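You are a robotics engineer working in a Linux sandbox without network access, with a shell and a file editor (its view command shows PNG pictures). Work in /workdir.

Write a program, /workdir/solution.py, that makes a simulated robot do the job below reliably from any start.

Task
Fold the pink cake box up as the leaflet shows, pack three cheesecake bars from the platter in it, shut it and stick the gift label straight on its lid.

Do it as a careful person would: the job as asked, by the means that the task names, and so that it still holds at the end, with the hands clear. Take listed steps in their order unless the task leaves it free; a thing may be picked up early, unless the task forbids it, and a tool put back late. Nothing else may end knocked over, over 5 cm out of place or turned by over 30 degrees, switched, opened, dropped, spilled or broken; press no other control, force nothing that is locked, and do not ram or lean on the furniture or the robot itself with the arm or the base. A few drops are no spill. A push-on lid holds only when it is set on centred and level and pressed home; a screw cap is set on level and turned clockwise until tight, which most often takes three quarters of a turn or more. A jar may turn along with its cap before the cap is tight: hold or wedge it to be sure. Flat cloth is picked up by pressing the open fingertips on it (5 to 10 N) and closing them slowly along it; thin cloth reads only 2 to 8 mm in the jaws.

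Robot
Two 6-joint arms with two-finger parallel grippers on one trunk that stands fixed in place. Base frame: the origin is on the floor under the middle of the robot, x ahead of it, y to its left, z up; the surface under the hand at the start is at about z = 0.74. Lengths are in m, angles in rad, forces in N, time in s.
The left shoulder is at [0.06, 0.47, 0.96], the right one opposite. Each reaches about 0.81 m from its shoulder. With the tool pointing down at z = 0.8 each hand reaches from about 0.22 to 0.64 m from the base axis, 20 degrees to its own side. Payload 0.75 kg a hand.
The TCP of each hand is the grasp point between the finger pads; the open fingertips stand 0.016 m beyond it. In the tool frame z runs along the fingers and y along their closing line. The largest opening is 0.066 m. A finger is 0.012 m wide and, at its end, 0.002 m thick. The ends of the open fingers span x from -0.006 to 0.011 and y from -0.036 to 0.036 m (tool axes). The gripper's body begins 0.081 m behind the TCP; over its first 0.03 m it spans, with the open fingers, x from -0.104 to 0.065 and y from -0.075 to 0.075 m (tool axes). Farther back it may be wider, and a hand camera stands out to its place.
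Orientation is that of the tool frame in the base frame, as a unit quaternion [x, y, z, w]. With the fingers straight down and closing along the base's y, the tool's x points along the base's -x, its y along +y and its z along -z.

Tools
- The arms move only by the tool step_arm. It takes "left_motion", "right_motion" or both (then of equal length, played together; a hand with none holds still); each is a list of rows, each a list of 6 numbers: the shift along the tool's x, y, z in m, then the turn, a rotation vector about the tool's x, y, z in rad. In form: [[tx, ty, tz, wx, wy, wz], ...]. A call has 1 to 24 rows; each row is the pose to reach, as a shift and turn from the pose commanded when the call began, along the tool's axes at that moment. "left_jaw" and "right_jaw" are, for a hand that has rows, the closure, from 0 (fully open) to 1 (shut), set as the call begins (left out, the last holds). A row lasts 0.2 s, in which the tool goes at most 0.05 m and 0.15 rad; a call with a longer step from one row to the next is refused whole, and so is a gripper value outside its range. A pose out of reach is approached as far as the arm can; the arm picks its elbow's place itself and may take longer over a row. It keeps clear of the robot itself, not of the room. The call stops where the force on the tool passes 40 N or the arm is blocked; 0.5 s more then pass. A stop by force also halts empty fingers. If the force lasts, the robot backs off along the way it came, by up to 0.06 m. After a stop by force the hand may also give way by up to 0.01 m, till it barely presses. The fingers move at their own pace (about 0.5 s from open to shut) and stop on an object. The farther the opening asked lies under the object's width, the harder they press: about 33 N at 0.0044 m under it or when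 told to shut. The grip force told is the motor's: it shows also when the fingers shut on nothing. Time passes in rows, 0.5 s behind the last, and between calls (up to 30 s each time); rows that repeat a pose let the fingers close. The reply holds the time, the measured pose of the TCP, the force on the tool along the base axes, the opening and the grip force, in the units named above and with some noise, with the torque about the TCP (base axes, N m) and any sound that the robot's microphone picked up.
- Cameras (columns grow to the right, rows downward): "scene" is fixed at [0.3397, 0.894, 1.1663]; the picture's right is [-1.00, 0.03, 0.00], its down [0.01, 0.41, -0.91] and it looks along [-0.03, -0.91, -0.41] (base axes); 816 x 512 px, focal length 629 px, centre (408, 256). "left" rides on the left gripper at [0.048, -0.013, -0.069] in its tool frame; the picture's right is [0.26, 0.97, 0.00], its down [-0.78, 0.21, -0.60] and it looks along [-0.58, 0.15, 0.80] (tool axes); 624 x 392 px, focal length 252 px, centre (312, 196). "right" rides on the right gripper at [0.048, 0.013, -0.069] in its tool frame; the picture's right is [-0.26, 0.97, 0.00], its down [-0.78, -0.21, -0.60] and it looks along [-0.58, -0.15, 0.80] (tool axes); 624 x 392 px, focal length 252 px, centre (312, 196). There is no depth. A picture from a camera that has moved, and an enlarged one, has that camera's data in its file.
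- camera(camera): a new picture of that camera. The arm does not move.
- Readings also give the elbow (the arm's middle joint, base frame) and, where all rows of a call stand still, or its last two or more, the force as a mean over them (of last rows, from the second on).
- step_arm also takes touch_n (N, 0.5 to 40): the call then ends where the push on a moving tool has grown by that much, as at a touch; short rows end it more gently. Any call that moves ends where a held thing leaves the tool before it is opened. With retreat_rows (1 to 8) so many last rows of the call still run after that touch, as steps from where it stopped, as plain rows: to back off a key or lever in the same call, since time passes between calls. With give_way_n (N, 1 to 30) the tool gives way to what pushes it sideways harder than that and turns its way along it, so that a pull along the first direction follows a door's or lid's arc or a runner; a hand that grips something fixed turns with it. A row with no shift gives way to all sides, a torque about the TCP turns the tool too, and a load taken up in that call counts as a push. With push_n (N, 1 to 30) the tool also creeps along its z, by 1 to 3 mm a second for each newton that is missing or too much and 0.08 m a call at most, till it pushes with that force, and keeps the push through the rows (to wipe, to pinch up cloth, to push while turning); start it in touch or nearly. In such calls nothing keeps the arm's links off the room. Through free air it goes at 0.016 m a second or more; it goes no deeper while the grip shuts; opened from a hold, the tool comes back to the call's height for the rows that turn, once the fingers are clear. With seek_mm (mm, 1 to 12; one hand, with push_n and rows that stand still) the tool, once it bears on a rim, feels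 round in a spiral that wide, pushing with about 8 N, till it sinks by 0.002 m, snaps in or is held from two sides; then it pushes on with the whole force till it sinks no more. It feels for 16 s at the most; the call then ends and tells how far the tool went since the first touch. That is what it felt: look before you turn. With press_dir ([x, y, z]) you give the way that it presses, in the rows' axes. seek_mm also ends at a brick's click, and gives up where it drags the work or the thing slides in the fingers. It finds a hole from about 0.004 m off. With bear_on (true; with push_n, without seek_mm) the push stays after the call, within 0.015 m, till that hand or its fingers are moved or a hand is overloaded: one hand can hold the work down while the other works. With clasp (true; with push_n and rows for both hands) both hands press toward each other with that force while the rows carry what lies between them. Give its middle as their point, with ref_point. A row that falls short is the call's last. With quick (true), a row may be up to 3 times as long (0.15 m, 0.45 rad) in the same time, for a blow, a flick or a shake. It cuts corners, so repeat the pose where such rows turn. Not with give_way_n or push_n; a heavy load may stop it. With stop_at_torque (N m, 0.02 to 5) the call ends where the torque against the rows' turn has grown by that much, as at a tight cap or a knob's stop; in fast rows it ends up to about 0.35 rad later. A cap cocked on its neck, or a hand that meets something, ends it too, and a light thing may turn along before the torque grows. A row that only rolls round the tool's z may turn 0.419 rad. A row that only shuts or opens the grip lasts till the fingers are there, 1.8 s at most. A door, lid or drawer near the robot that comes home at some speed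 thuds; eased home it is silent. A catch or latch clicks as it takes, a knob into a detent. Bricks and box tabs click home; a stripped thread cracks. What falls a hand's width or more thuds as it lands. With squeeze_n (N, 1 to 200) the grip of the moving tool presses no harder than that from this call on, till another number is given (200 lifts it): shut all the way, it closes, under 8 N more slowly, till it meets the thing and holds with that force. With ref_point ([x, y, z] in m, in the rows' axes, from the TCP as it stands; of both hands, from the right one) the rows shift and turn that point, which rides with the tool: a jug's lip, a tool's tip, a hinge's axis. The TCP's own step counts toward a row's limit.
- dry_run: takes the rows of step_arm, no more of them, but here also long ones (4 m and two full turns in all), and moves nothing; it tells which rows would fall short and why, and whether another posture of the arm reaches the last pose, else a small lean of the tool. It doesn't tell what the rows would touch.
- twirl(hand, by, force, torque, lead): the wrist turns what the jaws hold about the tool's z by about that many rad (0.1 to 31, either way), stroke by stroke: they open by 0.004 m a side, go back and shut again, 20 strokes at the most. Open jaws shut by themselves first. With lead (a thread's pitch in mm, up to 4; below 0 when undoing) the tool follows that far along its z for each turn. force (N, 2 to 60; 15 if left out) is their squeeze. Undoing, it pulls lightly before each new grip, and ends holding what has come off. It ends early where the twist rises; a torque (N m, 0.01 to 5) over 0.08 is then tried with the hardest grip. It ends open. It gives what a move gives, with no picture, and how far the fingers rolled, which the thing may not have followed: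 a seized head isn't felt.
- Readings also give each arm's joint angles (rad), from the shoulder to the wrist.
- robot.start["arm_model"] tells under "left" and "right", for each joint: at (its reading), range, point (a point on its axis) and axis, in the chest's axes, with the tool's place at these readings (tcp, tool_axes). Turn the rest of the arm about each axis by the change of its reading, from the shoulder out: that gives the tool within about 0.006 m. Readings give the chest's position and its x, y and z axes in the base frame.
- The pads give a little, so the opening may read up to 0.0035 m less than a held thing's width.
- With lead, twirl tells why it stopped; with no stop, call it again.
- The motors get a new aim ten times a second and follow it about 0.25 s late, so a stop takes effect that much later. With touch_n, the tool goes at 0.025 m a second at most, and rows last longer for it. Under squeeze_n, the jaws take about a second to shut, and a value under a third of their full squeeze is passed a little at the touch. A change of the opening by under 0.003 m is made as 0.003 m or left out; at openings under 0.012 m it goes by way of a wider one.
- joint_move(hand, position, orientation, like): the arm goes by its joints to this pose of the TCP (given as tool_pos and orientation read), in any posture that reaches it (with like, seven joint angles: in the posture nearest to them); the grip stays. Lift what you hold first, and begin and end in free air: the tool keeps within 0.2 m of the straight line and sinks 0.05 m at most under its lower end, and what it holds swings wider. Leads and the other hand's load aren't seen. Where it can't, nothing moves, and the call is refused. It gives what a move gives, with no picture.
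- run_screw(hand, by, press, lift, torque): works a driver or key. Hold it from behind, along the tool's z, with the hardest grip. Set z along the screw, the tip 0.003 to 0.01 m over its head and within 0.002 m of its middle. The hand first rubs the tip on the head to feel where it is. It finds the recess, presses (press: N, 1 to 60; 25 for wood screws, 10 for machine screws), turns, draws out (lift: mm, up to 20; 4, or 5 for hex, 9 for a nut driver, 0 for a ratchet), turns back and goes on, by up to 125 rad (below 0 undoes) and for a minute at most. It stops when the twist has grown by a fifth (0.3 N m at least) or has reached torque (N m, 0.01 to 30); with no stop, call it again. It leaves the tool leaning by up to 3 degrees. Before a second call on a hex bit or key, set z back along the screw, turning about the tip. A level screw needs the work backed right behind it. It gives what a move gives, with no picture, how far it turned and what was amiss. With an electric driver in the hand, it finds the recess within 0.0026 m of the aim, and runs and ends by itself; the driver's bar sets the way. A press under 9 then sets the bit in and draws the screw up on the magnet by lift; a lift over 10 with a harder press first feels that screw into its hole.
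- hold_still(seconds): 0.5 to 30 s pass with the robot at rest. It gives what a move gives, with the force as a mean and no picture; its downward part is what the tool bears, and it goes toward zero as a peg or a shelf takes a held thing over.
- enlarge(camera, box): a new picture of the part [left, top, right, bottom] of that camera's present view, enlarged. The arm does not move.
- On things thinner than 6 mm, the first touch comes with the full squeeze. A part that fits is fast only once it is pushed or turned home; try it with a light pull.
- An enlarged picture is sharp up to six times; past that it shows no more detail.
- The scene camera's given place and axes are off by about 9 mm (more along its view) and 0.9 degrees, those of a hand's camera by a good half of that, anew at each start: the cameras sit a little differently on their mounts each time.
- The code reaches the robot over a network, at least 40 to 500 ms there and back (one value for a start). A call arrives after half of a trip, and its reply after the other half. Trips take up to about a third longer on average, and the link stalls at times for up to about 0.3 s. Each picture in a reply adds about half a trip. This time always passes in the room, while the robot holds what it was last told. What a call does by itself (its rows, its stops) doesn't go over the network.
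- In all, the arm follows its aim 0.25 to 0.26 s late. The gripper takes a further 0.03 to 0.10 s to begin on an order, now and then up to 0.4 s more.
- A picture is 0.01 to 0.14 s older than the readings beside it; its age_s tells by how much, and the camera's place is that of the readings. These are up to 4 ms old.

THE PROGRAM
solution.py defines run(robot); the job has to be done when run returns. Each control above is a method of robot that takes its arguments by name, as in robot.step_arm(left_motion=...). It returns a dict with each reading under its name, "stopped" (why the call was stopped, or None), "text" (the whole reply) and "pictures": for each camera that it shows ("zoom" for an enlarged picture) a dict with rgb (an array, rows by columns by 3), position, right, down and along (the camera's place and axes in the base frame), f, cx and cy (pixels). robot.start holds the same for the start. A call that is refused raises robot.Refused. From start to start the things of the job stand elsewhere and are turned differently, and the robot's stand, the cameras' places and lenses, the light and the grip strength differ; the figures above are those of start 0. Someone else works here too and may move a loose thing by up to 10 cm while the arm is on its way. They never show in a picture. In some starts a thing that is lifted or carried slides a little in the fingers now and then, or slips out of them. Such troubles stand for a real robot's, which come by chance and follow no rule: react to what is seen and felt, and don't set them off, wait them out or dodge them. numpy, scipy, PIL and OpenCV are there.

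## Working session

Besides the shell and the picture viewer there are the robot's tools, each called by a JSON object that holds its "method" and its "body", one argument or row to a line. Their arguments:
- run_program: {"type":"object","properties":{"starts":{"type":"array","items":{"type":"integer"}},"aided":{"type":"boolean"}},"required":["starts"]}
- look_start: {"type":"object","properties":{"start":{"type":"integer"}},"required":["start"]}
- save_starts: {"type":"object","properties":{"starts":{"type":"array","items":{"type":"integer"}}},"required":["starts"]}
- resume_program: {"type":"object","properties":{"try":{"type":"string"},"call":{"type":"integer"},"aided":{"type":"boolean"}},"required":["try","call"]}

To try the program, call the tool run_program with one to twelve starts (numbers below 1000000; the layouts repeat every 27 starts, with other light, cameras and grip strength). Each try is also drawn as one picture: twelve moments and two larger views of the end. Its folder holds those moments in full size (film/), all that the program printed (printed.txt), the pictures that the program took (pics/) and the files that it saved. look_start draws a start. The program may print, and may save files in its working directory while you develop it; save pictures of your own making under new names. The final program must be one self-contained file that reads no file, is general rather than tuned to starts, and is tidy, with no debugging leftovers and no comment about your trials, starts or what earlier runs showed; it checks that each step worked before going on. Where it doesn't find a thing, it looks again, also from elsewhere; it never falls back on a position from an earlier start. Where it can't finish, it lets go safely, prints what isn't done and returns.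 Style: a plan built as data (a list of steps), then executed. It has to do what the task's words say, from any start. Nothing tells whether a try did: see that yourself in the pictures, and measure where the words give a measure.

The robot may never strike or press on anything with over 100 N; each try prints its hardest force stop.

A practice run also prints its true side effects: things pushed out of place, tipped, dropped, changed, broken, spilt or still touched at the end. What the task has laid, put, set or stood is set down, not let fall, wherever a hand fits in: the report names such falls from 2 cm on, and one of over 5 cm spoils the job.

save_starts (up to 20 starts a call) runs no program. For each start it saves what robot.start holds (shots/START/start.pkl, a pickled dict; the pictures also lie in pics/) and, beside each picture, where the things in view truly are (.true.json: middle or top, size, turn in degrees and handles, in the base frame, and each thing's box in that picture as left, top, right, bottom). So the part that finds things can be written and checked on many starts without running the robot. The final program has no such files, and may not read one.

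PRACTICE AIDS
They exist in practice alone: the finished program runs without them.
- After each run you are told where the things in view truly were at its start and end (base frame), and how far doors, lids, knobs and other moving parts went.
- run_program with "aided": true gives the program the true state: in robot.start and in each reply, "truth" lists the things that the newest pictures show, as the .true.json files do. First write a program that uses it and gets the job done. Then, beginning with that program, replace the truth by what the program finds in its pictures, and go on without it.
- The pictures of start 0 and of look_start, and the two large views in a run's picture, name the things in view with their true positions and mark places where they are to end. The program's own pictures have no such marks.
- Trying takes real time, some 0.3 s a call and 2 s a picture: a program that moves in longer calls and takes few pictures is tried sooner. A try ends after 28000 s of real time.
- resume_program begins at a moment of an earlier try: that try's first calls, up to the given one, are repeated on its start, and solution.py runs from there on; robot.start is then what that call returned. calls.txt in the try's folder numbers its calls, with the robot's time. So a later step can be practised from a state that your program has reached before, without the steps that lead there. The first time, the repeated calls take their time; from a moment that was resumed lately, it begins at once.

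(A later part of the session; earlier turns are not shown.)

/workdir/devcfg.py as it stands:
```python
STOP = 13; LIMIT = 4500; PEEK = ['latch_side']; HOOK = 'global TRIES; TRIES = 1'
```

```bash
cd /workdir; cat src/h_job.py
```

```text
class Job(Bench):
    """The skills. Each begins and ends with the hands free; s is -1 for the left side and 1 for the right."""

    def __init__(self, api):
        super().__init__(api)
        self.beyond = dict.fromkeys(SIDE, 0.0)  # how far above a side wall's upper crease its top is pinched, mm
        self.latched, self.labelled = set(), False

    def rock(self, arm, hinge, out, length, mount, start, top):
        """Raise a panel from one angle to another: stand one finger on its crease, draw the other against its
        edge, and tip the hand. A panel that is already raised may also ride up that finger."""
        bot, press = self.bot, 22
        upright = self.on(1, (*hinge, CARD), (0, 0), mount)
        out = self.way(*out)
        axis = np.cross(out, UP)

        def tipped(pivot, angle, width=None):
            R = turn(axis * np.radians(angle)) @ upright[:3, :3]
            return straddle(pose(pivot - R @ TIP, R), out, (width or arm.width / MM) + 2)

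        foot = apply(upright, TIP) + (length * cosd(min(start, 30)) - 63) * MM * out
        bot.swing(arm, raised(tipped(foot, -2, 66), 60), jaw=66)
        self.glance(arm)
        bot.settle(arm, raised(tipped(foot, -2, 66), 8))
        bot.go(arm, tipped(foot, -2, 66))
        bot.go(arm, arm.goal, arm.goal, push=-press * UP)
        bot.go(arm, *[arm.goal] * 6, jaw=0 if start < 8 else 38, squeeze_n=12)
        if arm.width < 0.045 and start < 8:
            raise Trouble('the finger slid over the edge of the card')
        pivot, angle = np.r_[apply(straddle(arm.pose, -out, arm.width / MM + 2), TIP)[:2], foot[2]], 0
        for _ in range(4):
            ridden = 0 if start < 8 else np.degrees(np.arccos(min(arm.width / MM / length, cosd(start))))
            more = np.clip(min(top - ridden, 50) - angle, 0, 14)
            if more > 2:
                bot.go(arm, *[tipped(pivot, angle + t * more) for t in (1 / 3, 2 / 3, 1)], push=-0.7 * press * UP)
                angle += more
        bot.wait(3)
        bot.go(arm, tipped(pivot, 0.75 * angle), tipped(pivot, 0.5 * angle))
        bot.go(arm, raised(arm.goal, 3), arm.goal, arm.goal, push=0, jaw=66, squeeze_n=200)
        bot.go(arm, pose(0.06 * (UP + 0.2 * out)) @ arm.goal)

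    def rock_front(self):
        self.rock(self.bot.right, (58, -56.5), (0, -1), 63, (-1, 0), self.box.angles['front'], 80)

    def rock_side(self, s):
        self.rock(self.hands(s)[0], (s * 163.2, -10), (s, 0), 61, (0, -1), self.box.angles[f'{SIDE[s]} inner'], 45)

    def flap(self, s, panel, angles, x, y, slant, off=0):
        """A hand that reaches in from the side to pinch a panel at a point, with the box folded to these angles."""
        R = axes((-s * cosd(slant), -sind(slant), 0), (s * sind(slant), -cosd(slant), 0))
        return self.box.folded(angles).frames()[panel] @ pose(np.array([s * x, y, CARD / 2 + off]) * MM - R @ TIP, R)

    def back_ear(self, s, angle, wall):
        ear = f'{SIDE[s]} back ear'
        return self.flap(s, ear, {ear: angle, 'back': wall}, 107, 92.5, 36)

    def seesaw(self):
        """Press the raised front wall down so that the rest of the blank rises, and pinch the left back ear."""
        bot, (left, right), front = self.bot, self.bot.arms, self.box.angles['front']
        tilted = lambda tilt: about(apply(self.box.frame, [0, -56.5 * MM, 0]), self.way(1, 0), tilt)
        finger = lambda y, z: self.on(1, (30, y, z), (20, 18), (-1, 0))
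        y, z, ear = -56.5 - 45 * cosd(front), 45 * sind(front), self.back_ear(-1, 20, 0)
        bot.swing(left, raised(drawn_back(tilted(25) @ ear, 90), 110), True)
        bot.go(left, raised(drawn_back(tilted(25) @ ear, 80), 40), jaw=66)
        bot.swing(right, finger(y - 3, z + 48), jaw=0)
        self.glance(right)
        bot.go(right, finger(y, z + 10))
        bot.go(right, finger(y / 3 - 68, 0.75 * z), finger(-102, 5), step=0.008, push=-6 * UP)
        views = [self.view('left'), self.view('scene')]
        tilt = max(range(50), key=lambda tilt: sum(
            view.overlap(apply(tilted(tilt), self.box.folded({'front': tilt}).edges()[0])) for view in views))
        if tilt < 9:
            raise Trouble('the blank did not rise')
        grip = tilted(max(tilt, 20)) @ ear
        bot.settle(left, drawn_back(grip, 60))
        bot.go(left, grip, step=0.015)
        self.pinch(left)
        bot.go(right, self.on(1, (30, -100, 50), (20, 5), (-1, 0)), self.on(1, (200, -70, 150), (20, 5), (-1, 0)), push=0)

    def fold_back_wall(self):
        """Swing the back wall far over by its ear and press it farther, since it springs back by a third."""
        bot, (left, right) = self.bot, self.bot.arms
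        ear = lambda wall: self.back_ear(-1, np.clip((90 - wall) / 2, -22, 28), wall)
        finger = lambda *tip: self.on(1, tip, (12, 10), (1, 0))
        behind = lambda wall: finger(45, 56.5 + 50 * cosd(wall), 3 + 50 * sind(wall))
        if self.box.angles['back'] < 30:
            self.seesaw()
            bot.go(left, ear(45), step=0.01)
            start = 60
        else:
            start = self.box.angles['back']
            self.take_back_ear(-1)
        bot.go(left, *map(ear, np.linspace(start, 140, 9)), push=-6 * UP, step=0.01)
        bot.swing(right, finger(200, 40, 120), jaw=0)
        bot.go(right, finger(60, 40, 90))
        bot.settle(right, raised(behind(136), 15))
        bot.go(right, behind(136), behind(140))
        bot.go(left, left.goal, left.goal, jaw=36, push=0)
        bot.go(right, behind(147), behind(154), step=0.005, push=-12 * UP)
        bot.wait(6)
        bot.go(right, behind(147), behind(138), step=0.005, push=-3 * UP)
        bot.go(left, *[left.goal] * 5, jaw=0, push=-4 * UP)
        bot.go(right, raised(behind(138), 20), finger(60, 40, 90), finger(220, 0, 140), push=0)
        bot.go(left, ear(130), ear(120), ear(108), self.back_ear(-1, -3, 92), push=-3 * UP)
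        bot.go(left, left.goal, left.goal, jaw=30, push=0)
        bot.go(left, raised(drawn_back(left.goal, 70), 20))

    def take_back_ear(self, s):
        bot, arm = self.bot, self.hands(s)[0]
        grip = self.back_ear(s, max(self.box.angles[f'{SIDE[s]} back ear'], -9), self.box.angles['back'])
        bot.swing(arm, raised(drawn_back(grip, 100), 70), True)
        bot.settle(arm, drawn_back(grip, 60), jaw=40)
        bot.go(arm, grip, step=0.015)
        self.pinch(arm)

    def fold_back_ear(self, s):
        bot, (arm, other) = self.bot, self.hands(s)
        ear = lambda angle: self.back_ear(s, angle, 90)
        self.hold(other, self.handle(-s), 22)
        self.take_back_ear(s)
        bot.go(arm, *map(ear, np.linspace(max(self.box.angles[f'{SIDE[s]} back ear'], 0), 140, 8)))
        bot.wait(6)
        bot.go(arm, ear(120), ear(100), ear(92))
        bot.go(arm, arm.goal, arm.goal, jaw=24)
        bot.go(arm, raised(drawn_back(ear(88), 30), 20), raised(drawn_back(ear(85), 70), 50))
        self.park(s)
        self.let_go(other, 120)

    def fold_front_wall(self):
        """Push the front wall far over with a fingertip."""
        bot, (left, right) = self.bot, self.bot.arms
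        finger = lambda y, z, lean: self.on(1, (35, y, z), (-15, lean), (0, -1))
        arc = lambda angle, radius, lean: finger(-56.5 - radius * cosd(angle), 1 + radius * sind(angle), lean)
        self.hold(right, self.on(1, (145, 0, 3), (18, 0), (1, 0)), 25)
        bot.swing(left, finger(-125, 100, 5), jaw=0)
        bot.go(left, finger(-124, 16, 5))
        bot.go(left, arc(25, 58, 5), arc(40, 52, 0), arc(55, 50, -5), arc(70, 50, -10),
               *[arc(angle, 52, -12) for angle in range(85, 161, 15)], step=0.008, push=-4 * UP)
        bot.wait(12)
        bot.go(left, *[arc(angle, 52, -12) for angle in (130, 110, 90, 70)], arc(65, 60, -10), arc(75, 110, -10), step=0.015, push=0)
        self.park(-1)
        self.let_go(right, 120)

    def fold_front_ear(self, s):
        bot, (arm, other) = self.bot, self.hands(s)
        ear = lambda angle: self.on(s, (90 + 30 * cosd(angle), -57.5 + 30 * sind(angle), 36), (0, 0), (-cosd(angle), -sind(angle)))
        start = max(self.box.angles[f'{SIDE[s]} front ear'], 0)
        self.hold(other, self.handle(-s), 22)
        bot.swing(arm, raised(ear(start), 64), jaw=36)
        bot.settle(arm, raised(ear(start), 39))
        bot.go(arm, ear(start))
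        self.pinch(arm)
        bot.go(arm, *map(ear, np.linspace(start, 140, 10)))
        bot.wait(8)
        bot.go(arm, ear(120), ear(100), ear(90))
        bot.go(arm, arm.goal, arm.goal, jaw=24)
        bot.go(arm, raised(ear(88), 74))
        self.park(s)
        self.let_go(other, 120)

    def across(self, s, x, y, z, lean, width=0):
        """A hand whose jaws open across a side wall, with its outer fingertip at a point."""
        return straddle(self.on(s, (x, y, z), lean), self.way(-s, 0), width)

    def hold_floor(self, s):
        self.hold(self.hands(s)[0], self.on(s, (50, -22, 3), (4, 0), (1, 0)), 24, high=110)

    def crease_side(self, s):
        """Swing a side wall up by its raised end, then pinch it at its top and bend that over."""
        bot, (arm, other) = self.bot, self.hands(s)
        finger = lambda x, z, width: self.across(s, x, -8, z, (0, 0), width)

        def wall(angle, lean, radius=63.1, beyond=None):
            beyond = self.beyond[s] if beyond is None else beyond
            return self.across(s, 93.2 + radius * cosd(angle) + beyond * sind(lean), -8,
                               CARD / 2 + radius * sind(angle) + beyond * cosd(lean), (lean, 0))

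        self.hold_floor(-s)
        if self.box.angles[f'{SIDE[s]} outer'] < 25:
            bot.swing(arm, finger(230, 90, 40), jaw=40)
            bot.settle(arm, finger(230, 8, 40))
            bot.go(arm, *[finger(x, z, 40) for x, z in ((219, 9), (211, 22), (199, 34), (183, 42), (170, 42))], step=0.008)
            bot.go(arm, *[finger(166, 42, 0)] * 5, jaw=0, squeeze_n=200)
            bot.go(arm, *[wall(angle, 0, 70, 40) for angle in range(10, 91, 10)], step=0.012)
            bot.wait(3)
            bot.go(arm, wall(70, 10, 70, 40), wall(55, 15, 70, 40))
            bot.go(arm, arm.goal, arm.goal, jaw=56)
        else:  # pinched too low the top stayed straight, too high the next crease bent instead
            self.beyond[s] += 3 if self.box.angles[f'{SIDE[s]} top'] < 9 else -3
            bot.swing(arm, wall(48, 15, 70, 90), jaw=56)
        bot.settle(arm, wall(48, 15))
        bot.insist(arm, wall(56, 15), wall(68, 15), jaw=20, along=self.way(s * cosd(68), 0) + UP * sind(68), most=4, within=0.7)
        self.pinch(arm)
        bot.go(arm, wall(60, 0), wall(55, -10), wall(45, -20), wall(35, -28), wall(27, -28), step=0.008, push=0)
        bot.wait(4)
        bot.go(arm, wall(36, -22), wall(44, -15))
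        bot.go(arm, arm.goal, arm.goal, jaw=30)
        bot.go(arm, wall(44, -15, beyond=80))
        self.park(s)
        self.let_go(other, 110)

    def latch_side(self, s):
        """Roll a side wall over the ears between the jaws, squeeze it, and press its tabs into the floor."""
        bot, (arm, other), inward = self.bot, self.hands(s), self.way(-s, 0)
        finger = lambda x, z, lean, width: self.across(s, x, -22, z, (lean, max(0, 8 - lean / 2)), width)
        self.hold_floor(-s)
        bot.heard = ''
        bot.swing(arm, finger(240, 110, 30, 64), True, jaw=64)
        bot.settle(arm, finger(205, 56, 33, 64))
        bot.go(arm, finger(150, 46, 33, 64), finger(125, 42, 33, 64), step=0.008, push=2 * inward)
        bot.go(arm, finger(110, 44, 33, 64), step=0.008)
        bot.go(arm, finger(110, 46, 35, 50))
        bot.go(arm, arm.goal, jaw=50)
        for z, lean in ((48, 35), (46, 26), (43, 18), (39, 10)):
            bot.insist(arm, finger(97, z, lean, 50), along=inward, step=0.005)
        for width, z in ((41, 39), (32, 38), (23, 37)):
            bot.go(arm, finger(96, z, 2, width))
            bot.insist(arm, arm.goal, arm.goal, jaw=width, along=inward)
        bot.go(arm, finger(95, 28, 2, 23), push=0, step=0.005)
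        bot.go(arm, finger(90.3, 28, 1, 0), jaw=12)
        self.pinch(arm, 6, 11)
        bot.go(arm, arm.goal, arm.goal, jaw=0, squeeze_n=13)
        for z in (18, 10, 2):
            bot.go(arm, finger(90.3, z, 1, 0), step=0.002)
        bot.go(arm, finger(90.3, self.where(arm)[2], 2, 0))
        bot.go(arm, arm.goal, jaw=30, squeeze_n=200)
        bot.go(arm, raised(arm.goal, 80))
        self.park(s)
        top = self.on(s, (87.5, -8, 67), (3, -8), (1, 0))
        self.hover(arm, top)
        for force in (0, 12, 24):
            bot.go(arm, top, top, push=-force * UP)
        if 'click' in bot.heard:
            self.latched.add(s)
        self.let_go(arm, 40)
        self.park(s)
        self.let_go(other, 110)

    def bars_packed(self):
        """How many bars lie in the box, from the width of the red that the hands' cameras see there."""
        spots = apply(self.box.frame, plane(slice(-84, 85, 2), slice(-54, 55, 2), 28) * MM)
        red = np.max([sample(view.red, view.project(spots)) for view in self.views[1:]], axis=0)
        return round(2 * (red.mean(1) > 0.25).sum() / BAR[1])

    def pack(self, x):
        """Take the nearest bar by its sides and set it down in the box."""
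        bot, left = self.bot, self.bot.left
        grip = lambda bar, z: bar @ pose([0, -8 * MM, TABLE + z * MM - bar[2, 3]], axes((0, sind(10), -cosd(10)), (0, 1, 0))) @ pose(-TIP)
        inside = lambda x, y, z: grip(self.box.frame @ pose(np.array([x, y, 0]) * MM), 10 + z)

        def awkwardness(bar):
            q, miss = left.chain.posture(grip(bar, 15))
            return 1000 * miss + 9 * (abs(q[5]) > 2.7) + q[5]

        def check_hold():
            if abs(left.width / MM - BAR[1]) > 6:
                raise Trouble('the bar is not in the jaws')

        if x == 0:
            self.make_way()
        bar = min(self.seek_bars(self.box, 3 - self.bars_packed()), key=lambda bar: norm(bar[:2, 3] - self.box.place[:2]))
        bot.swing(left, grip(min((bar @ flat(0, 0, 0, yaw) for yaw in (90, -90)), key=awkwardness), 100), jaw=66)
        bot.settle(left, raised(left.goal, -10))
        bar = self.find_again(left, BAR_PATTERN, bar, 'bar')
        bar = min((bar @ flat(0, 0, 0, yaw) for yaw in (90, -90)), key=lambda bar: norm(grip(bar, 90) - left.goal))
        bot.settle(left, grip(bar, 50))
        bot.go(left, grip(bar, 15), step=0.015)
        bot.go(left, *[left.goal] * 4, jaw=0, squeeze_n=4.5)
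        try:
            check_hold()
            bot.go(left, grip(bar, 30), step=0.008)
            check_hold()
            beside = self.box.frame @ pose([-0.19, 0, 0])
            roll = np.degrees(left.chain.posture(inside(-190, 0, 45))[0][5] - left.q[5])
            sweep = roll + wrap(yaw_of(beside) - yaw_of(bar) - roll)
            bot.go(left, grip(bar, 55), step=0.015)
            bot.go(left, *[grip(flat(*blend(bar, beside, t)[:3, 3], yaw_of(bar) + t * sweep), 55) for t in np.linspace(0, 1, 7)[1:]])
            check_hold()
            bot.go(left, inside(-150, 0, 80), step=0.02)
            bot.settle(left, inside(x, 2, 80), step=0.02)
            bot.settle(left, inside(x, 3, 35), step=0.015)
            bot.go(left, inside(x, 3, 1), step=0.008)
        except (Trouble, bot.api.Refused):
            if left.width > 0.02:
                bot.go(left, raised(left.goal, 12 - (left.tip[2] - TABLE) / MM), step=0.008, touch_n=8)
            raise
        bot.go(left, left.goal, left.goal, jaw=46, squeeze_n=200)
        bot.go(left, inside(x, 3, 30), inside(x, -5, 90), inside(-120, -30, 110), step=0.015)

    def find_again(self, arm, pattern, frame, name):
        """A thing's frame as the hand that is about to take it sees it."""
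        for found in find(self.view(arm.name), pattern, frame, 25, range(-10, 11, 5)):
            return found
        raise Trouble(f'the {name} has been moved')

    def make_way(self):
        """Open the jaws between two bars to slide them apart."""
        bot, left = self.bot, self.bot.left
        between = self.on(1, (0, -8, 12), (0, -10))
        self.hover(left, raised(between, 18), 100)
        bot.go(left, between, step=0.008)
        for width in (15, 26, 36):
            bot.go(left, left.goal, left.goal, jaw=width)
        bot.go(left, raised(between, 85), self.on(1, (-120, -35, 120), (0, -10)))

    def fold_tuck(self):
        bot, (left, right) = self.bot, self.bot.arms
        tuck = lambda angle: self.flap(1, 'tuck', {'tuck': angle}, 60, 264, 20)
        start = self.box.angles['tuck']
        self.hold(left, self.handle(-1), 22)
        bot.swing(right, drawn_back(tuck(start), 90), True, jaw=40)
        bot.settle(right, drawn_back(tuck(start), 50))
        bot.go(right, tuck(start), step=0.015)
        self.pinch(right)
        bot.go(right, *map(tuck, np.linspace(start, 120, 9)))
        bot.go(right, tuck(100), tuck(80), tuck(72))
        bot.go(right, right.goal, jaw=30)
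        bot.go(right, drawn_back(tuck(72), 90))
        self.park(1)
        self.let_go(left, 40)

    def fold_wing(self, s):
        """A wing has to be turned some way before it can be squeezed against the lid."""
        (self.turn_wing if self.box.angles[f'{SIDE[s]} wing'] < 42 else self.squeeze_wing)(s)

    def turn_wing(self, s):
        bot, (arm, other), name = self.bot, self.hands(s), f'{SIDE[s]} wing'
        wing = lambda angle: self.flap(s, name, {name: angle}, 115, 182, 20)
        start = self.box.angles[name]
        self.hold(other, self.handle(-s), 24)
        bot.swing(arm, drawn_back(wing(0), 90), True, jaw=40)
        bot.settle(arm, drawn_back(wing(start), 45))
        bot.go(arm, wing(start), step=0.015)
        self.pinch(arm)
        bot.go(arm, *map(wing, np.linspace(start, 108, 7)))
        bot.wait(5)
        bot.go(arm, wing(85), wing(63))
        bot.go(arm, arm.goal, jaw=30)
        bot.go(arm, drawn_back(wing(63), 50), drawn_back(wing(35), 70))
        self.park(s)
        self.let_go(other, 40)

    def squeeze_wing(self, s):
        """With the front wall clamped, push the wing on with one finger and squeeze it toward the other, behind the lid."""
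        bot, (arm, other), inward = self.bot, self.hands(s), self.way(-s, 0)
        clamp = lambda x, y, z: self.on(-s, (x, y, z), (10, 0), (1, 0))
        astride = lambda x, width, behind: self.flap(s, 'lid', {}, x, 180, 22, width / 2 - behind)
        bot.swing(other, clamp(70, -85, 100), jaw=30)
        self.glance(other)
        bot.settle(other, clamp(35, -56.5, 78))
        bot.go(other, clamp(35, -56.5, 42), step=0.015)
        self.pinch(other)
        bot.go(other, other.goal, push=-24 * UP)
        bot.swing(arm, astride(190, 37, 12), True, jaw=37)
        bot.settle(arm, astride(150, 37, 12))
        bot.go(arm, astride(110, 37, 12), astride(82, 37, 12), step=0.01, push=3 * inward)
        bot.insist(arm, astride(66, 37, 12), along=inward, step=0.01, within=2)
        bot.insist(arm, astride(52, 37, 10), along=inward, step=0.01, within=2)
        bot.go(arm, *[astride(50, 22, 3)] * 6, jaw=0, squeeze_n=9, push=0)
        bot.go(arm, astride(50, 30, 4), jaw=30, squeeze_n=200)
        bot.go(arm, astride(56, 40, 5), jaw=42)
        bot.go(arm, astride(70, 44, 5), astride(100, 44, 5), astride(150, 44, 5), step=0.008)
        self.park(s)
        bot.go(other, other.goal, push=0)
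        bot.go(other, other.goal, jaw=30)
        bot.go(other, clamp(35, -56.5, 76), clamp(70, -85, 100))

    def shut(self):
        """Bring the lid down between two fingers, the front one keeping the tuck bent, and press it home."""
        bot, (left, right), width = self.bot, self.bot.arms, 39
        finger = lambda y, z, lean: straddle(self.on(1, (35, y, z), (15, lean), (-1, 0)), self.way(0, 1), width)

        def on_tuck(lid, lean):
            frame = Box(0, 0, 0, {'back': 90, 'lid': lid, 'tuck': 117}).frames()['tuck']
            return finger(*(apply(frame, [0, 264 * MM, 0]) - TABLE * UP)[1:] / MM, lean)

        self.hold(left, self.handle(-1), 18)
        y = apply(inv(self.box.frame) @ self.box.frames()['lid'], [0, 229.1 * MM, CARD / 2 * MM])[1] / MM - 27
        bot.swing(right, finger(y, 250, 0), jaw=width)
        bot.settle(right, finger(y, 212, 0))
        bot.go(right, finger(y - 2, 175, 0), on_tuck(0, 0), step=0.008, push=-5 * UP)
        for lid in (12, 22, 32):
            bot.go(right, on_tuck(lid, 0), step=0.006, push=self.way(0, -2) - 4 * UP)
        for lid in (44, 54, 62, 68, 73):
            bot.go(right, on_tuck(lid, 32 - lid), step=0.006, push=self.way(0, -1) - 2 * UP)
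        _, y, z = apply(inv(self.box.frame) @ straddle(right.pose, self.way(0, 1), width), TIP) / MM
        rear = lambda y, z, lean: finger(y - width * cosd(lean), z + width * sind(lean), lean)
        bot.go(right, rear(y, z - 2, -25), rear(y, z - 4, -10), rear(y - 2, z - 5, 0), push=-4 * UP)
        bot.go(right, finger(-58, z - 6, 0), jaw=60)
        bot.go(right, finger(-62, 66, 0), step=0.005)
        bot.go(right, right.goal, right.goal, push=-12 * UP)
        self.let_go(right, 50)
        self.park(1)
        self.let_go(left)

    def peel_label(self):
        """Pinch the end of the label that stands out from its feeder, and peel it off."""
        bot, right = self.bot, self.bot.right
        label = self.seek_label()
        down = np.interp(label[0, 3], (0.29, 0.325), (60, 45))  # steeper where the robot's own stand is near
        bot.swing(right, raised(drawn_back(on_label(label, -33, 0, down), 50), 50), jaw=28)
        bot.settle(right, drawn_back(on_label(label, -33, 0, down), 70))
        label = self.find_again(right, LABEL_PATTERN, label, 'label')
        bot.settle(right, drawn_back(on_label(label, -33, 0, down), 25))
        bot.settle(right, on_label(label, -33, 0, down), step=0.01)
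        bot.go(right, *[right.goal] * 4, jaw=0, squeeze_n=200)
        bot.go(right, on_label(label, -31, 15, down - 5), on_label(label, -28, 35, down - 15), on_label(label, -28, 65, down - 15), step=0.005)
        bot.go(right, on_label(label, -28, 100, down - 15), step=0.01)

    def label_over_lid(self, frames):
        """The label as the left hand sees it from above, in the plane of one of these frames, or None."""
        self.bot.swing(self.bot.left, self.on(1, (-30, 20, 190), (-30, 0), (-1, 0)), jaw=66)
        view = self.view('left')
        found = [peak for frame in frames for peak in peaks(view, LABEL_PATTERN, frame, 20, range(-20, 21, 2), 1)[:1]]
        return max(found, key=lambda peak: peak[0])[1] if found else None

    def stick_label(self):
        """Lay the label on the lid, far end first, hold it down while the right hand lets go, and dab it on."""
        bot, (left, right) = self.bot, self.bot.arms
        self.peel_label()
        self.checked = True
        goal = self.box.frame @ pose(np.array([20, 0, 66]) * MM)
        bot.go(right, on_label(goal, -25, 100, 25), step=0.02)
        bot.settle(right, on_label(goal, -22, 60, 25))
        hanging = lambda droop: goal @ pose([0, -0.022, 0.06], turn([-np.radians(droop), 0, 0])) @ pose([0, 0.033, 0])
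        self.label_over_lid([hanging(droop) for droop in range(20, 51, 6)])
        bot.go(right, on_label(goal, -22, 38, 25), on_label(goal, -27, 22, 28), on_label(goal, -30, 9, 35), step=0.004)
        self.hold(left, self.on(1, (15, 20, 68), (-30, 0), (-1, 0)), 10)
        bot.go(right, right.goal, right.goal, jaw=12)
        bot.go(right, on_label(goal, -45, 6, 35), on_label(goal, -62, 6, 35), step=0.004, push=self.way(0, -3))
        bot.go(right, on_label(goal, -62, 60, 40), push=0)
        self.park(1)
        self.let_go(left, 12)
        for y in (37, 7, -7, -22, -37):
            spot = self.on(1, (20, y, 66), (-10, 0), (-1, 0))
            bot.go(left, raised(spot, 12), spot, step=0.008)
            bot.go(left, spot, push=-6 * UP)
            bot.go(left, raised(spot, 12), push=0)
        bot.go(left, raised(left.goal, 70))
        label = self.label_over_lid([goal])
        self.labelled = label is not None and abs(yaw_of(inv(goal) @ label)) < 10
```

```bash
cd /workdir; cat src/i_plan.py src/f_room.py src/dev.py; cat tr.sh; cat chk.py
```

```text
# Where a step wants the box: at best, and from and to (x, y, yaw); and points near it (mm) that the hands pass.
Need = namedtuple('Need', 'best low high hands')
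FRONT_FREE = Need((0.36, -0.03, -90), (0.315, -0.07, -96), (0.37, -0.015, -66), [(32, -168, 80), (84, -168, 80), (135, -110, 80)])
SIDE_FREE = {s: Need((0.36, 0, -90), (0.315, -0.05, -96), (0.38, 0.04, -84), [(s * 262, -35, 40), (s * 262, 15, 40), (s * 275, -35, 80), (s * 275, 15, 80), (s * 215, 70, 80)]) for s in SIDE}
SEESAW = Need((0.35, 0, -90), (0.325, -0.04, -92), (0.365, 0.04, -80), [(-200, 100, 40), (-250, 150, 60)])
EARS = {s: Need((0.348, 0, -90), (0.34, min(0, -0.05 * s), -90 + min(0, 4 * s)), (0.356, max(0, -0.05 * s), -90 + max(0, 4 * s)),
                [(s * 215, 0, 40), (s * 310, 60, 40), (s * 215, 120, 40)]) for s in SIDE}
UPRIGHT = Need((0.348, 0, -90), (0.336, -0.03, -92), (0.364, 0.03, -88), [(0, 0, 0)])
FRONT_EARS = {s: UPRIGHT._replace(low=(0.336, -0.03, -91 - s), high=(0.364, 0.03, -89 - s)) for s in SIDE}
SHUT = Need((0.41, 0.02, -90), (0.39, 0.012, -95), (0.42, 0.05, -85), [(0, 0, 0)])

# A step: its skill and where that wants the box, the angles that it should leave the creases at, the least angles
# that will do, and any other test of its result.
Step = namedtuple('Step', 'title skill args need folds least test', defaults=({}, {}, lambda job: True))


def side_steps(s, n):
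    return [Step(f'crease the {n} wall', Job.crease_side, (s,), UPRIGHT._replace(hands=SIDE_FREE[s].hands),
                 {f'{n} outer': 43, f'{n} top': 42, f'{n} inner': 22}, {f'{n} outer': 30, f'{n} top': 30}),
            Step(f'latch the {n} wall', Job.latch_side, (s,), UPRIGHT,
                 {f'{n} {part}': 90 for part in ('outer', 'top', 'inner', 'front ear', 'back ear')}, {f'{n} outer': 80},
                 lambda job: s in job.latched)]


PLAN = [
    Step('find the blank', Job.survey, (), None, test=lambda job: job.box is not None),
    Step('raise the front wall', Job.rock_front, (), FRONT_FREE, {'front': 27}, {'front': 18}),
    Step('raise the front wall more', Job.rock_front, (), FRONT_FREE, {'front': 46}, {'front': 38}),
    *[Step(f'raise the {n} end', Job.rock_side, (s,), SIDE_FREE[s], {f'{n} inner': 22}, {f'{n} inner': 15}) for s, n in SIDE.items()],
    Step('fold the back wall', Job.fold_back_wall, (), SEESAW, {'back': 89, 'left back ear': -10, 'right back ear': -20}, {'back': 80}),
    *[Step(f'fold the {n} back ear', Job.fold_back_ear, (s,), EARS[s], {f'{n} back ear': 81}, {f'{n} back ear': 65})
      for s, n in SIDE.items()],
    Step('fold the front wall', Job.fold_front_wall, (), UPRIGHT, {'front': 89, 'left front ear': -16, 'right front ear': -16}, {'front': 78}),
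    *[Step(f'fold the {n} front ear', Job.fold_front_ear, (s,), FRONT_EARS[s], {f'{n} front ear': 78}, {f'{n} front ear': 62})
      for s, n in SIDE.items()],
    *side_steps(-1, 'left'),
    *side_steps(1, 'right'),
    Step('pack the first bar', Job.pack, (-28,), UPRIGHT, test=lambda job: job.bars_packed() >= 1),
    Step('pack the second bar', Job.pack, (28,), UPRIGHT, test=lambda job: job.bars_packed() >= 2),
    Step('pack the third bar', Job.pack, (0,), UPRIGHT, test=lambda job: job.bars_packed() >= 3),
    Step('fold the tuck', Job.fold_tuck, (), UPRIGHT, {'tuck': 59}, {'tuck': 45}),
    *[Step(f'turn the {n} wing', Job.fold_wing, (s,), UPRIGHT, {f'{n} wing': 54}, {f'{n} wing': 42}) for s, n in SIDE.items()],
    *[Step(f'fold the {n} wing', Job.fold_wing, (s,), UPRIGHT, {f'{n} wing': 83}, {f'{n} wing': 70}) for s, n in SIDE.items()],
    Step('shut the lid', Job.shut, (), UPRIGHT, {'lid': 90, 'tuck': 90, 'left wing': 90, 'right wing': 90}, {'lid': 84}),
    Step('stick the label on', Job.stick_label, (), SHUT, test=lambda job: job.labelled),
]
TRIES = 4


def is_done(job, step):
    return step.test(job) and all(job.box.angles[name] >= angle for name, angle in step.least.items())


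def carry_out(job, step):
    """Try a step till its result is seen."""
    for _ in range(TRIES):
        if is_done(job, step):
            return
        try:
            if step.need:
                job.bring(step.need)
            step.skill(job, *step.args)
            smooth = True
        except (Trouble, job.bot.api.Refused) as trouble:
            print(f'{step.title}: {trouble}')
            job.withdraw()
            smooth = False
        if job.box:
            job.look(step.folds, step.least, smooth)
    if not is_done(job, step):
        raise Trouble(f'it did not work in {TRIES} tries')


def run(robot):
    job = Job(robot)
    for number, step in enumerate(PLAN):
        try:
            carry_out(job, step)
        except (Trouble, robot.Refused) as trouble:
            job.withdraw()
            print(f'{step.title}: {trouble}\nNot done:', ', '.join(step.title for step in PLAN[number:]))
            return
    print('The box is folded, packed, shut and labelled.')


class Room:
    """What stands round the box, as upright blocks: a frame, half the length and width, and two heights."""

    def __init__(self):
        self.blocks = {'robot': [(np.eye(4), (0.165, 1), 0.02, 0.125), (np.eye(4), (0.085, 1), -1, 1)]}

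    def note_leaflet(self, foot):
        self.blocks['leaflet'] = [(foot @ pose([0.2, 0, 0]), (0.2, 0.3), -1, 0.1)]

    def note_label(self, label):
        self.blocks['feeder'] = [(label @ pose([0, 0.038, 0]), (0.06, 0.06), -1, 0.085), (label, LABEL / 2 * MM, 0.06, 0.085)]

    def note_bars(self, bars):
        self.blocks['platter'] = [(bar, (0.058, 0.045), -1, 0.045) for bar in bars]

    def clearance(self, points):
        """The least level distance from the blocks of each set of points."""
        gaps, height = [], points[..., 2] - TABLE
        for frame, half, low, high in sum(self.blocks.values(), []):
            x, y = np.moveaxis(np.abs((points[..., :2] - frame[:2, 3]) @ frame[:2, :2]) - half, -1, 0)
            gap = np.hypot(np.maximum(x, 0), np.maximum(y, 0)) + np.minimum(np.maximum(x, y), 0)
            gaps.append(np.where((height > low) & (height < high), gap, 1).min(-1))
        return np.min(gaps, axis=0)

    def station(self, box, need):
        """Where the box is best put for a step, or None if it stands well enough."""
        places = np.stack(np.meshgrid(*map(np.linspace, need.low, need.high, (13, 15, 9))), -1).reshape(-1, 3)
        places = np.vstack([places, [*box.place[:2], -90 + wrap(box.place[2] + 90)]])
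        gaps = np.minimum(self.clearance(placed(np.vstack([bulk(box), np.array(need.hands) * MM]), places)), 0.02)
        best = (gaps - 0.12 * norm((places - need.best) * LEVER, axis=1))[:-1].argmax()
        within = (np.abs(places[-1] - np.clip(places[-1], need.low, need.high)) < (0.007, 0.007, 2)).all()
        return None if within and gaps[-1] > min(gaps[best] - 0.006, 0.008) else places[best]

    def route(self, box, goal):
        """Frames that lead the box to a place, turning it the way round that keeps it the clearest."""
        side = np.arange(-12, 13) * 0.01
        offsets = np.stack(np.meshgrid(side, side, [0], indexing='ij'), -1)[:, :, 0]
        gaps = self.clearance(plane(slice(-0.2, 1, 0.005), slice(-0.8, 0.8, 0.005), TABLE)[:, :, None])
        points, sweep, routes = bulk(box), wrap(goal[2] - box.place[2]), []
        for sweep in [sweep] + [sweep - 360 * np.sign(sweep)] * int(abs(sweep) > 100):
            end = np.r_[goal[:2], box.place[2] + sweep]
            line = np.linspace(box.place, end, 3 + int(norm((end - box.place) * LEVER) / 0.012))
            totals = [1e9 * norm(offsets, axis=2)]
            for place in line[1:]:
                cells = (placed(points, place + offsets.reshape(-1, 3))[..., 1::-1] + (0.8, 0.2)) / 0.005
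                crowding = np.maximum(0.02 - sample(gaps, cells).min(1), 0).reshape(totals[0].shape)
                totals.append(minimum_filter(totals[-1], 3) + 1 + (crowding / 0.003) ** 2 + (norm(offsets, axis=2) / 0.05) ** 2)
            way = [offsets[12, 12]]
            for total in totals[-2::-1]:
                near = np.abs(offsets - way[0]).max(2) < 0.015
                way.insert(0, offsets[near][total[near].argmin()])
            way[1:-1] = gaussian_filter1d(np.array(way), 1, axis=0)[1:-1]
            routes.append((totals[-1][12, 12], line + way))
        return [Box(*place).frame for place in min(routes, key=lambda route: route[0])[1]]

    def grips(self, box, route):
        """Two spots on the flat card by which the left and the right hand can drag it farthest along a route,
        and the number of the route's frames that they are good for."""
        spots = flat_spots(box)
        tips = np.array([apply(frame, spots) for frame in route])
        x, y = tips[..., 0], tips[..., 1]
        free = (self.clearance(tips[:, :, None] + UPRIGHT_HAND) > 0.012) & (x > 0.27)
        left, right = (free & (np.hypot(x - 0.06, y + s * 0.47) < 0.58) for s in (-1, 1))
        apart = y[:, :, None] - y[:, None]
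        count = np.logical_and.accumulate(left[:, :, None] & right[:, None] & (apart > 0.18)).sum(0)
        worth = count + np.minimum(apart[0], 0.3) - 0.5 * norm(spots[:, None] + spots[None], axis=2)
        pair = np.unravel_index(worth.argmax(), worth.shape)
        return spots[list(pair)] / MM, count[pair]


LEVER = np.array([1, 1, 0.003])  # metres that the box's rim goes with each of x, y and yaw
UPRIGHT_HAND = np.array([(x, y * s, z) for x, y, z in ((-25, 30, 40), (25, 30, 40), (-26, 75, 78), (22, 75, 78), (-77, 25, 78),
                                                       (104, 21, 101)) for s in (-1, 1)]) * MM


def placed(points, places):
    """Points of the box, for the box at each of these places."""
    x, y, yaw = np.moveaxis(places, -1, 0)[..., None]
    u, v, w = points.T
    return np.stack(np.broadcast_arrays(x + u * cosd(yaw) - v * sind(yaw), y + u * sind(yaw) + v * cosd(yaw), TABLE + w), -1)


def bulk(box):
    """Points on the edges of the box as it is folded, in its own frame."""
    return apply(inv(box.frame), box.edges()[0][::4])


def flat_spots(box):
    """Spots well within the panels that lie on the table, and away from those that are raised."""
    frames, edges = box.frames(), apply(inv(box.frame), box.edges()[0])
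    mask = np.zeros((600, 600), np.uint8)
    for name, panel in PANELS.items():
        if frames[name][2, 2] > cosd(10):
            cv2.fillPoly(mask, [np.round(panel[3]).astype(np.int32) + 300], 1)
    inner = cv2.erode(cv2.dilate(mask, disc(5)), disc(45))
    spots = np.array([(x, y, 0) for x in range(-195, 196, 15) for y in range(-90, 271, 15) if inner[y + 300, x + 300]]) * MM
    raised = edges[edges[:, 2] > 0.012]
    return spots[(norm(spots[:, None, :2] - raised[:, :2], axis=2) > 0.025 + 0.8 * raised[:, 2]).all(1)]

# ---------------- dev harness
import pickle, os, glob, sys, time, traceback
np.set_printoptions(suppress=True, legacy='1.25', linewidth=200)
exec(open('/workdir/devcfg.py').read())
TR = {}; THINGS = {}; N = [0]; LOG = open('log.txt', 'w', buffering=1)
def log(*a): print(*a, file=LOG)
def both(*a): print(*a)
def tname(n): return n[14:].replace(' wall top', ' top').replace(' wall', '').replace(' lid wing', ' wing').replace(' flap', '')
def soak(r):
    t = r.get('truth')
    if t is None: return
    t = t['things'] if isinstance(t, dict) else t
    THINGS['bars'] = [x for x in t if x['name'] == 'cheesecake bar'] or THINGS.get('bars')
    for x in t:
        THINGS[x['name']] = x
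        if 'now' in x and x['name'].startswith('pink'): TR[tname(x['name'])] = x['now']
def where():
    f = sys._getframe(2); names = []
    while f and len(names) < 2:
        if f.f_code.co_name not in ('go', 'swing', 'settle', 'move', 'insist', 'sync', 'play', 'wait', '<lambda>', '<listcomp>', 'view', 'g'): names.append(f'{f.f_code.co_name}:{f.f_lineno}')
        f = f.f_back
    return '<'.join(names)
class Proxy:
    def __init__(s, r): s._r = r; s.start = r.start; s.Refused = r.Refused; soak(r.start); s.job = None; s.time = 0; s.pending = None
    def __getattr__(s, k):
        f = getattr(s._r, k)
        def g(**kw):
            N[0] += 1; r = f(**kw); soak(r); s.__dict__['last'] = r
            if 'time_s' in r: s.__dict__['time'] = r['time_s']
            m = [l[:200] for l in r.get('text', '').split('\n') if l.strip() and not re.match('(left_|right_|chest |time_s|truth|picture|Picture|scene|left:|right:|left joints allow|right joints allow)', l)]
            j = s.job; o = ''
            if j and j.box and k in ('step_arm', 'hold_still'):
                for a in j.bot.arms:
                    if a.name + '_motion' in kw or k == 'hold_still' and a.push.any():
                        a.read(r); o += f' {a.name[0].upper()}{j.where(a).round(1)} F{(a.force @ j.box.frame[:3, :3]).round().astype(int)} w{a.width / MM:.1f}'
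            log(f'  {N[0]} {k[:4]} {where()}{o}', *(m[:3] if k != 'camera' else [kw['camera']]))
            if PEEK and k in ('step_arm', 'hold_still') and any(p in where() for p in PEEK):
                N[0] += 1; soak(s._r.camera(camera='scene')); log('      ', state(1))
            return r
        return g
SHORT = lambda k: ''.join(w[0] for w in k.split()).upper() if k != 'lid' else 'lid'
def state(d=0):
    b = THINGS.get('pink cake box')
    return ' '.join(f'{SHORT(k)}={TR[k]:.{d}f}' for k in CREASES if abs(TR.get(k, 0)) > 1.5) + (f" | {b['centre'][0]:.3f} {b['centre'][1]:.3f} {b['yaw']:.0f} tilt {b['tilt']}" if b else '')
def versus(box):
    b = THINGS.get('pink cake box')
    if not b: return ' '.join(f'{SHORT(k)}={v:.0f}' for k, v in box.angles.items() if abs(v) > 4) + f' | {box.place.round(3)}'
    d = (box.place - [*b['centre'][:2], b['yaw']]) * [1000, 1000, 1]; d[2] = wrap(d[2])
    return f'err {d.round(1)} ' + ' '.join(f'{SHORT(k)}{box.angles[k] - TR[k]:+.0f}' for k in CREASES if k in TR and abs(box.angles[k] - TR[k]) > 4)
LAST = {}
_measure = measure
def measure(*a, **k):
    r = _measure(*a, **k); LAST.setdefault('m', []).append('%.0f/%.2f' % (r[0], r[2])); return r
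def spy(cls, name, after):
    f = getattr(cls, name)
    def g(self, *a, **k):
        t = time.process_time()
        try: r = None; r = f(self, *a, **k); return r
        finally: after(self, r, time.process_time() - t, *a)
    setattr(cls, name, g)
def saw(job, r, t, *a):
    log(f'LOOK {N[0]} {" ".join(LAST.pop("m", []))} cpu {t:.1f}', versus(job.box), '||', state())
    pickle.dump((job.box.place, job.box.angles, job.folds, a, dict(TR), THINGS.get('pink cake box'), {n: (c.errors(), c.white) for n, c in job.cameras.items()}, [a.q for a in job.bot.arms]), open(f'look{N[0]:04d}.pkl', 'wb'))
spy(Bench, 'look', saw)
spy(Bench, 'seek_label', lambda job, r, t: log('LABEL', r is not None and (r[:2, 3].round(3), round(yaw_of(r), 1)), [THINGS.get('gift label', {}).get(k) for k in ('centre', 'yaw')]))
spy(Bench, 'seek_bars', lambda job, r, t, *a: log('BARS', r and [(b[:2, 3].round(3), round(yaw_of(b))) for b in r], [(b['centre'], b['yaw']) for b in THINGS.get('bars') or []]))
def overlid(job, r, t, *a):
    l = THINGS.get('gift label', {}); b = THINGS.get('pink cake box', {})
    log('OVERLID', r is not None and (r[:3, 3].round(4), round(yaw_of(r), 1)), [l.get(k) for k in ('centre', 'yaw', 'tilt')], 'box', job.box.place.round(4), b.get('centre'), b.get('yaw'))
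spy(Job, 'label_over_lid', overlid)
spy(Job, 'find_again', lambda job, r, t, *a: log('AGAIN', r is not None and (r[:3, 3].round(4), round(yaw_of(r), 1)), a[2][:3, 3].round(4), round(yaw_of(a[2]), 1)))
spy(Bench, 'note_height', lambda job, r, t, *a: log('LIFT', a[0].name, round(a[0].lift / MM, 1)))
spy(Room, 'note_leaflet', lambda room, r, t, f: log('LEAFLET', f[0, 3].round(3), round(yaw_of(f))))
spy(Room, 'station', lambda room, r, t, *a: r is not None and log('STATION', a[0].place.round(3), '->', r.round(3)))
spy(Room, 'grips', lambda room, r, t, *a: log('GRIPS', r[0][:, :2].round().tolist(), r[1], 'of', len(a[1])))
def key(r): return '/workdir/ck/%.2f_%.4f_%.4f.pkl' % (r['time_s'], r['left_tool_pos'][0], r['right_tool_pos'][0])
class Pick(pickle.Pickler):
    def persistent_id(s, o):
        if isinstance(o, Proxy): return 'api'
        if isinstance(o, View): return 'view'
        if isinstance(o, type) and globals().get(o.__name__) is o and o.__module__ == Job.__module__: return 'class ' + o.__name__
def checkpoint(job, i):
    api = job.bot.api; job.bot.wait(0.5)
    Pick(open(key(api.last), 'wb')).dump((i, N[0], job, THINGS, TR))
    log(f'== call {N[0]} t={api.time:.0f} next {i}:{PLAN[i].title if i < len(PLAN) else "end"} | {state()}')
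_print = print
def print(*a, **k):
    _print(*a, **k)
    if 'file' not in k: _print('PRINT', *a, file=LOG)
def run(robot):
    try: run_(robot)
    except Exception: log(traceback.format_exc()); print('CRASH', traceback.format_exc().strip().split(chr(10))[-1])
def run_(robot):
    api = Proxy(robot); first = 0; t0 = time.time()
    if robot.start['time_s'] > 0.2:
        num = lambda f: np.array(list(map(float, os.path.basename(f)[:-4].split('_'))))
        c = min(glob.glob('/workdir/ck/*.pkl'), key=lambda f: np.abs(num(f) - num(key(robot.start))) @ (1, 1000, 1000))
        class U(pickle.Unpickler):
            def persistent_load(s, k): return api if k == 'api' else None if k == 'view' else globals()[k[6:]]
        first, N[0], job, th, tr = U(open(c, 'rb')).load(); log('resume', c, key(robot.start))
        THINGS.update(th); TR.update(tr); soak(robot.start); api.job = job
        for a in job.bot.arms: a.read(robot.start)
        job.look(); exec(HOOK, globals(), {'job': job})
    else:
        job = api.job = Job(api)
    for i, step in enumerate(PLAN):
        if i < first: continue
        if i > first: checkpoint(job, i)
        if i >= STOP or time.time() - t0 > LIMIT: break
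        try: carry_out(job, step)
        except (Trouble, robot.Refused) as e: both('FAILED', i, step.title, e); job.withdraw(); break
    else: i = len(PLAN); checkpoint(job, i)
    both(f'END step {i} t={api.time:.0f} real {time.time() - t0:.0f} |', state())
# usage: tr.sh RUN pattern keys   (trace with peeks)
awk -v pat="$2" '/^  [0-9]+ /{ if (keep) print line; keep = ($0 ~ pat); line = $0; next } /^       /{ if (keep) line = line " ||" $0; next } { if (keep) print line; keep = 0; print }' runs/$1/log.txt | sed 's/<carry_out:[0-9]*//; s/ step / /' | python3 -c "
import sys,re
keys='$3'.split()
for l in sys.stdin:
    l=l.rstrip()
    if '||' in l:
        a,b=l.split('||',1); l=a+'|| '+' '.join(w for w in b.split() if w.split('=')[0] in keys)
    print(re.sub(r' +',' ',l)[:210])"
"""rehearsal of the plan with a perfect robot: reach, singularities, collisions"""
import pickle,numpy as np,sys,final as S
from final import *
st=pickle.load(open('shots/5/start.pkl','rb'))
SRC=open('final.py').read().split('\n')
import os; ALL=os.environ.get('ALL')
class Api:
    start=st; Refused=KeyError
def line():
    f=sys._getframe(2)
    while f.f_code.co_name in ('go','swing','settle','move','insist','sync','pinch','<lambda>'): f=f.f_back
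    return f.f_code.co_name+': '+SRC[f.f_lineno-1].strip()[:60]
def inswing():
    f=sys._getframe(1)
    while f:
        if f.f_code.co_name=='swing': return True
        f=f.f_back
    return False
BOXES={'rail':((-22,-75,-85),(26,75,-62)),'cam':((45,-28,-90),(78,28,-62)),'mount':((-104,-21,-120),(-30,21,-85)),'body':((-35,-35,-200),(35,35,-85)),'fing':((-25,-30,-62),(25,30,-25))}
def corners(lo,hi,n=2): return np.stack(np.meshgrid(*[np.linspace(a,b,n) for a,b in zip(lo,hi)]),-1).reshape(-1,3)*MM
HP=np.vstack([corners(*b) for b in BOXES.values()]); HP3=np.vstack([corners(*b,4) for b in BOXES.values()])
def fingers(w): return np.array([(x,s*(w/2+y),z) for x,y,z in((0,2,16),(-15,15,-14),(15,15,-14),(-25,28,-44),(25,28,-44)) for s in(-1,1)])*MM
def surface(box):
    out=[];fr=box.frames()
    for n,p in PANELS.items():
        o=np.array(p[3],np.float32); g=[(x,y,1.4) for x in np.arange(o[:,0].min(),o[:,0].max()+1,9) for y in np.arange(o[:,1].min(),o[:,1].max()+1,9) if cv2.pointPolygonTest(o,(x,y),False)>=0]
        out.append(apply(fr[n],np.array(g)*MM))
    return np.vstack(out+[box.edges()[0]])
def inside(T,pts,pad,w=None):
    l=apply(inv(T),pts)/MM; r=[n for n,(lo,hi) in BOXES.items() if ((l>np.array(lo)-pad)&(l<np.array(hi)+pad)).all(1).any()]
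    if w is not None and ((np.abs(l[:,0])<10+pad)&(np.abs(np.abs(l[:,1])-w/2-4)<4+pad)&(l[:,2]>-30)&(l[:,2]<16+pad)).any(): r.append('tips')
    return r
class FakeView:
    def __init__(s,job): pass
    def overlap(s,p): return -abs(p[:,2].max()-TABLE-0.342*sind(TILT))
TILT=27
def rehearse(place,steps,bar=(0.45,0.33,25),label=(0.53,-0.33,-100),full=True,verbose=False):
    job=Job(Api()); bot=job.bot; issues={}; swept={}; cur=[None]; surf=[None,None]; clock=[0,0]
    def flag(*k): issues.setdefault(cur[0],{}).setdefault(k[:3],k[3:])
    def check(a,T,q):
        P=apply(T,np.vstack([HP,fingers(a.width/MM)])); h=P[:,2]-TABLE
        if h[:len(HP)-8].min()<0.012: flag('LOW',a.name,line(),h.min().round(3))
        low=P[(h<0.10)&(h>0.02),0]
        if len(low) and low.min()<0.165: flag('SLAB',a.name,line(),low.min().round(3))
        w=apply(T,[0,0,-0.2])
        if w[0]<0.14 and abs(w[1])<0.15: flag('TRUNK',a.name,line(),w.round(3))
        swept.setdefault(cur[0],[]).append(apply(inv(job.box.frame),P[h<0.11])/MM)
        if full:
            o=bot.left if a is bot.right else bot.right
            r=inside(o.goal,apply(T,HP3),0)
            if r: flag('HANDS',a.name,line(),r)
            if inswing() or ALL:
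                for k in (0,1):
                    r=inside(T,surf[k],2,None if ALL else a.width/MM)
                    if r: flag('BOX%d'%k,a.name,line(),r)
    def move(paths,jaws={},step=0.03,learn=False,**o):
        n=len(list(subdivide({a:[a.goal,*p] for a,p in paths.items()},step,0.13).values())[0]); clock[0]+=0.2*n+0.8; clock[1]+=1
        paths=subdivide({a:[a.goal,*p] for a,p in paths.items()},0.03,0.13)
        for a,p in paths.items():
            if a in jaws: a.width=max(jaws[a],2)*MM if o.get('squeeze_n') not in(12,4.5) else {12:0.057,4.5:0.039}[o['squeeze_n']]
            q=a.q_goal
            for T in p:
                q0=q; q,e=a.chain.ik(T,q)
                if e>0.002: flag('UNREACH',a.name,line(),apply(T,TIP).round(3),round(e,3),q.round(2)); q=a.chain.posture(p[-1],q[4]<0)[0]; break
                if abs(q[4])<0.2 and not inswing() or np.abs(q-q0).max()>0.6: flag('SINGULAR',a.name,line(),q.round(2))
                if q[2]>2.85: flag('STRETCH',a.name,line(),q.round(2))
                check(a,T,q)
            a.q=a.q_goal=q; a.raw=a.goal=a.command=p[-1]; a.force=-a.push
    def sync(a,q=None):
        a.synced=True
        if q is not None: a.q=a.q_goal=q; a.raw=a.goal=a.command=a.chain.fk(q); check(a,a.goal,q); clock[0]+=1.5; clock[1]+=1
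    def wait(s): clock[0]+=s
    bot.move=move; bot.sync=sync; bot.wait=wait
    job.glance=lambda a:None; job.pinch=lambda a,*k:bot.go(a,*[a.goal]*5,jaw=0); job.view=lambda n:FakeView(job); job.bars_packed=lambda:0
    B=flat(bar[0],bar[1],TABLE,bar[2]); S.find_bars=lambda v:[B]*1; job.find_again=lambda a,p,f,n:f; S.peaks=lambda *a:[]; S.find_label=lambda v:[flat(label[0],label[1],0.815,label[2])]
    job.box=Box(*place); surf[:]=[np.zeros((1,3))]*2
    for s in SIDE:
        a=job.hands(s)[0]; sync(a,a.chain.posture(hand_pose(AHEAD,s,*PARK))[0])
    issues.clear()
    for i,step in enumerate(PLAN):
        after=job.box.folded(step.folds)
        if i in steps:
            cur[0]=i; t0=list(clock)
            if place[0] is not None and full: surf[:]=surface(job.box),surface(after)
            try: step.skill(job,*step.args); job.park()
            except Trouble as e:
                flag('TROUBLE','',str(e))
                for s in SIDE:
                    a=job.hands(s)[0]; a.push=np.zeros(3); sync(a,a.chain.posture(hand_pose(AHEAD,s,*PARK))[0])
            if verbose:
                print(i,step.title,'%.0f s %d calls'%(clock[0]-t0[0],clock[1]-t0[1]))
                for k,v in issues.get(i,{}).items(): print('    ',*k,*v)
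        job.box=after; job.folds.update(step.folds)
    return issues,swept
if __name__=='__main__':
    if sys.argv[1]=='all':
        for i,step in enumerate(PLAN):
            if i and (len(sys.argv)<3 or str(i) in sys.argv[2:]): rehearse((min(step.need.best[0],0.36) if i<3 else step.need.best[0],0,-90),[i],verbose=True)
    elif sys.argv[1]=='corners':
        import itertools
        for i in map(int,sys.argv[2:]):
            n=PLAN[i].need; bad=[]
            for c in itertools.product(*zip(np.subtract(n.low,(.007,.007,2.5)),np.add(n.high,(.007,.007,2.5)))):
                r=rehearse(c,[i],full=False)[0].get(i)
                if r: bad.append(f'{np.round(c,3).tolist()} '+' '.join(sorted({k[0]+':'+k[1][:1] for k in r})))
            print(i,PLAN[i].title,*bad,sep='\n      ',flush=True)
    elif sys.argv[1]=='label':
        rehearse((0.41,0,-90),[24],label=tuple(map(float,sys.argv[2:5])),verbose=True)
    elif sys.argv[1]=='at':
        rehearse(tuple(map(float,sys.argv[2:5])),list(map(int,sys.argv[5:])),verbose=True)
    else:
        for i in map(int,sys.argv[2:]):
            print(i,PLAN[i].title,'  rows X, groups yaw -105 -97 -90 -83 -75, columns Y -.06..+.09')
            for X in (0.30,0.32,0.34,0.36,0.38,0.40):
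                row=[]
                for yaw in(-105,-97,-90,-83,-75):
                    g=''
                    for Y in (-0.06,-0.01,0.04,0.09):
                        r=rehearse((X,Y,yaw),[i],full=False)[0].get(i)
                        g+='.' if not r else sorted({'UNREACH':'U','TROUBLE':'U','SLAB':'b','SINGULAR':'s','STRETCH':'x','LOW':'l','TRUNK':'t'}[k[0]] for k in r)[0]
                    row.append(g)
                print('%.2f'%X,*row,flush=True)
```

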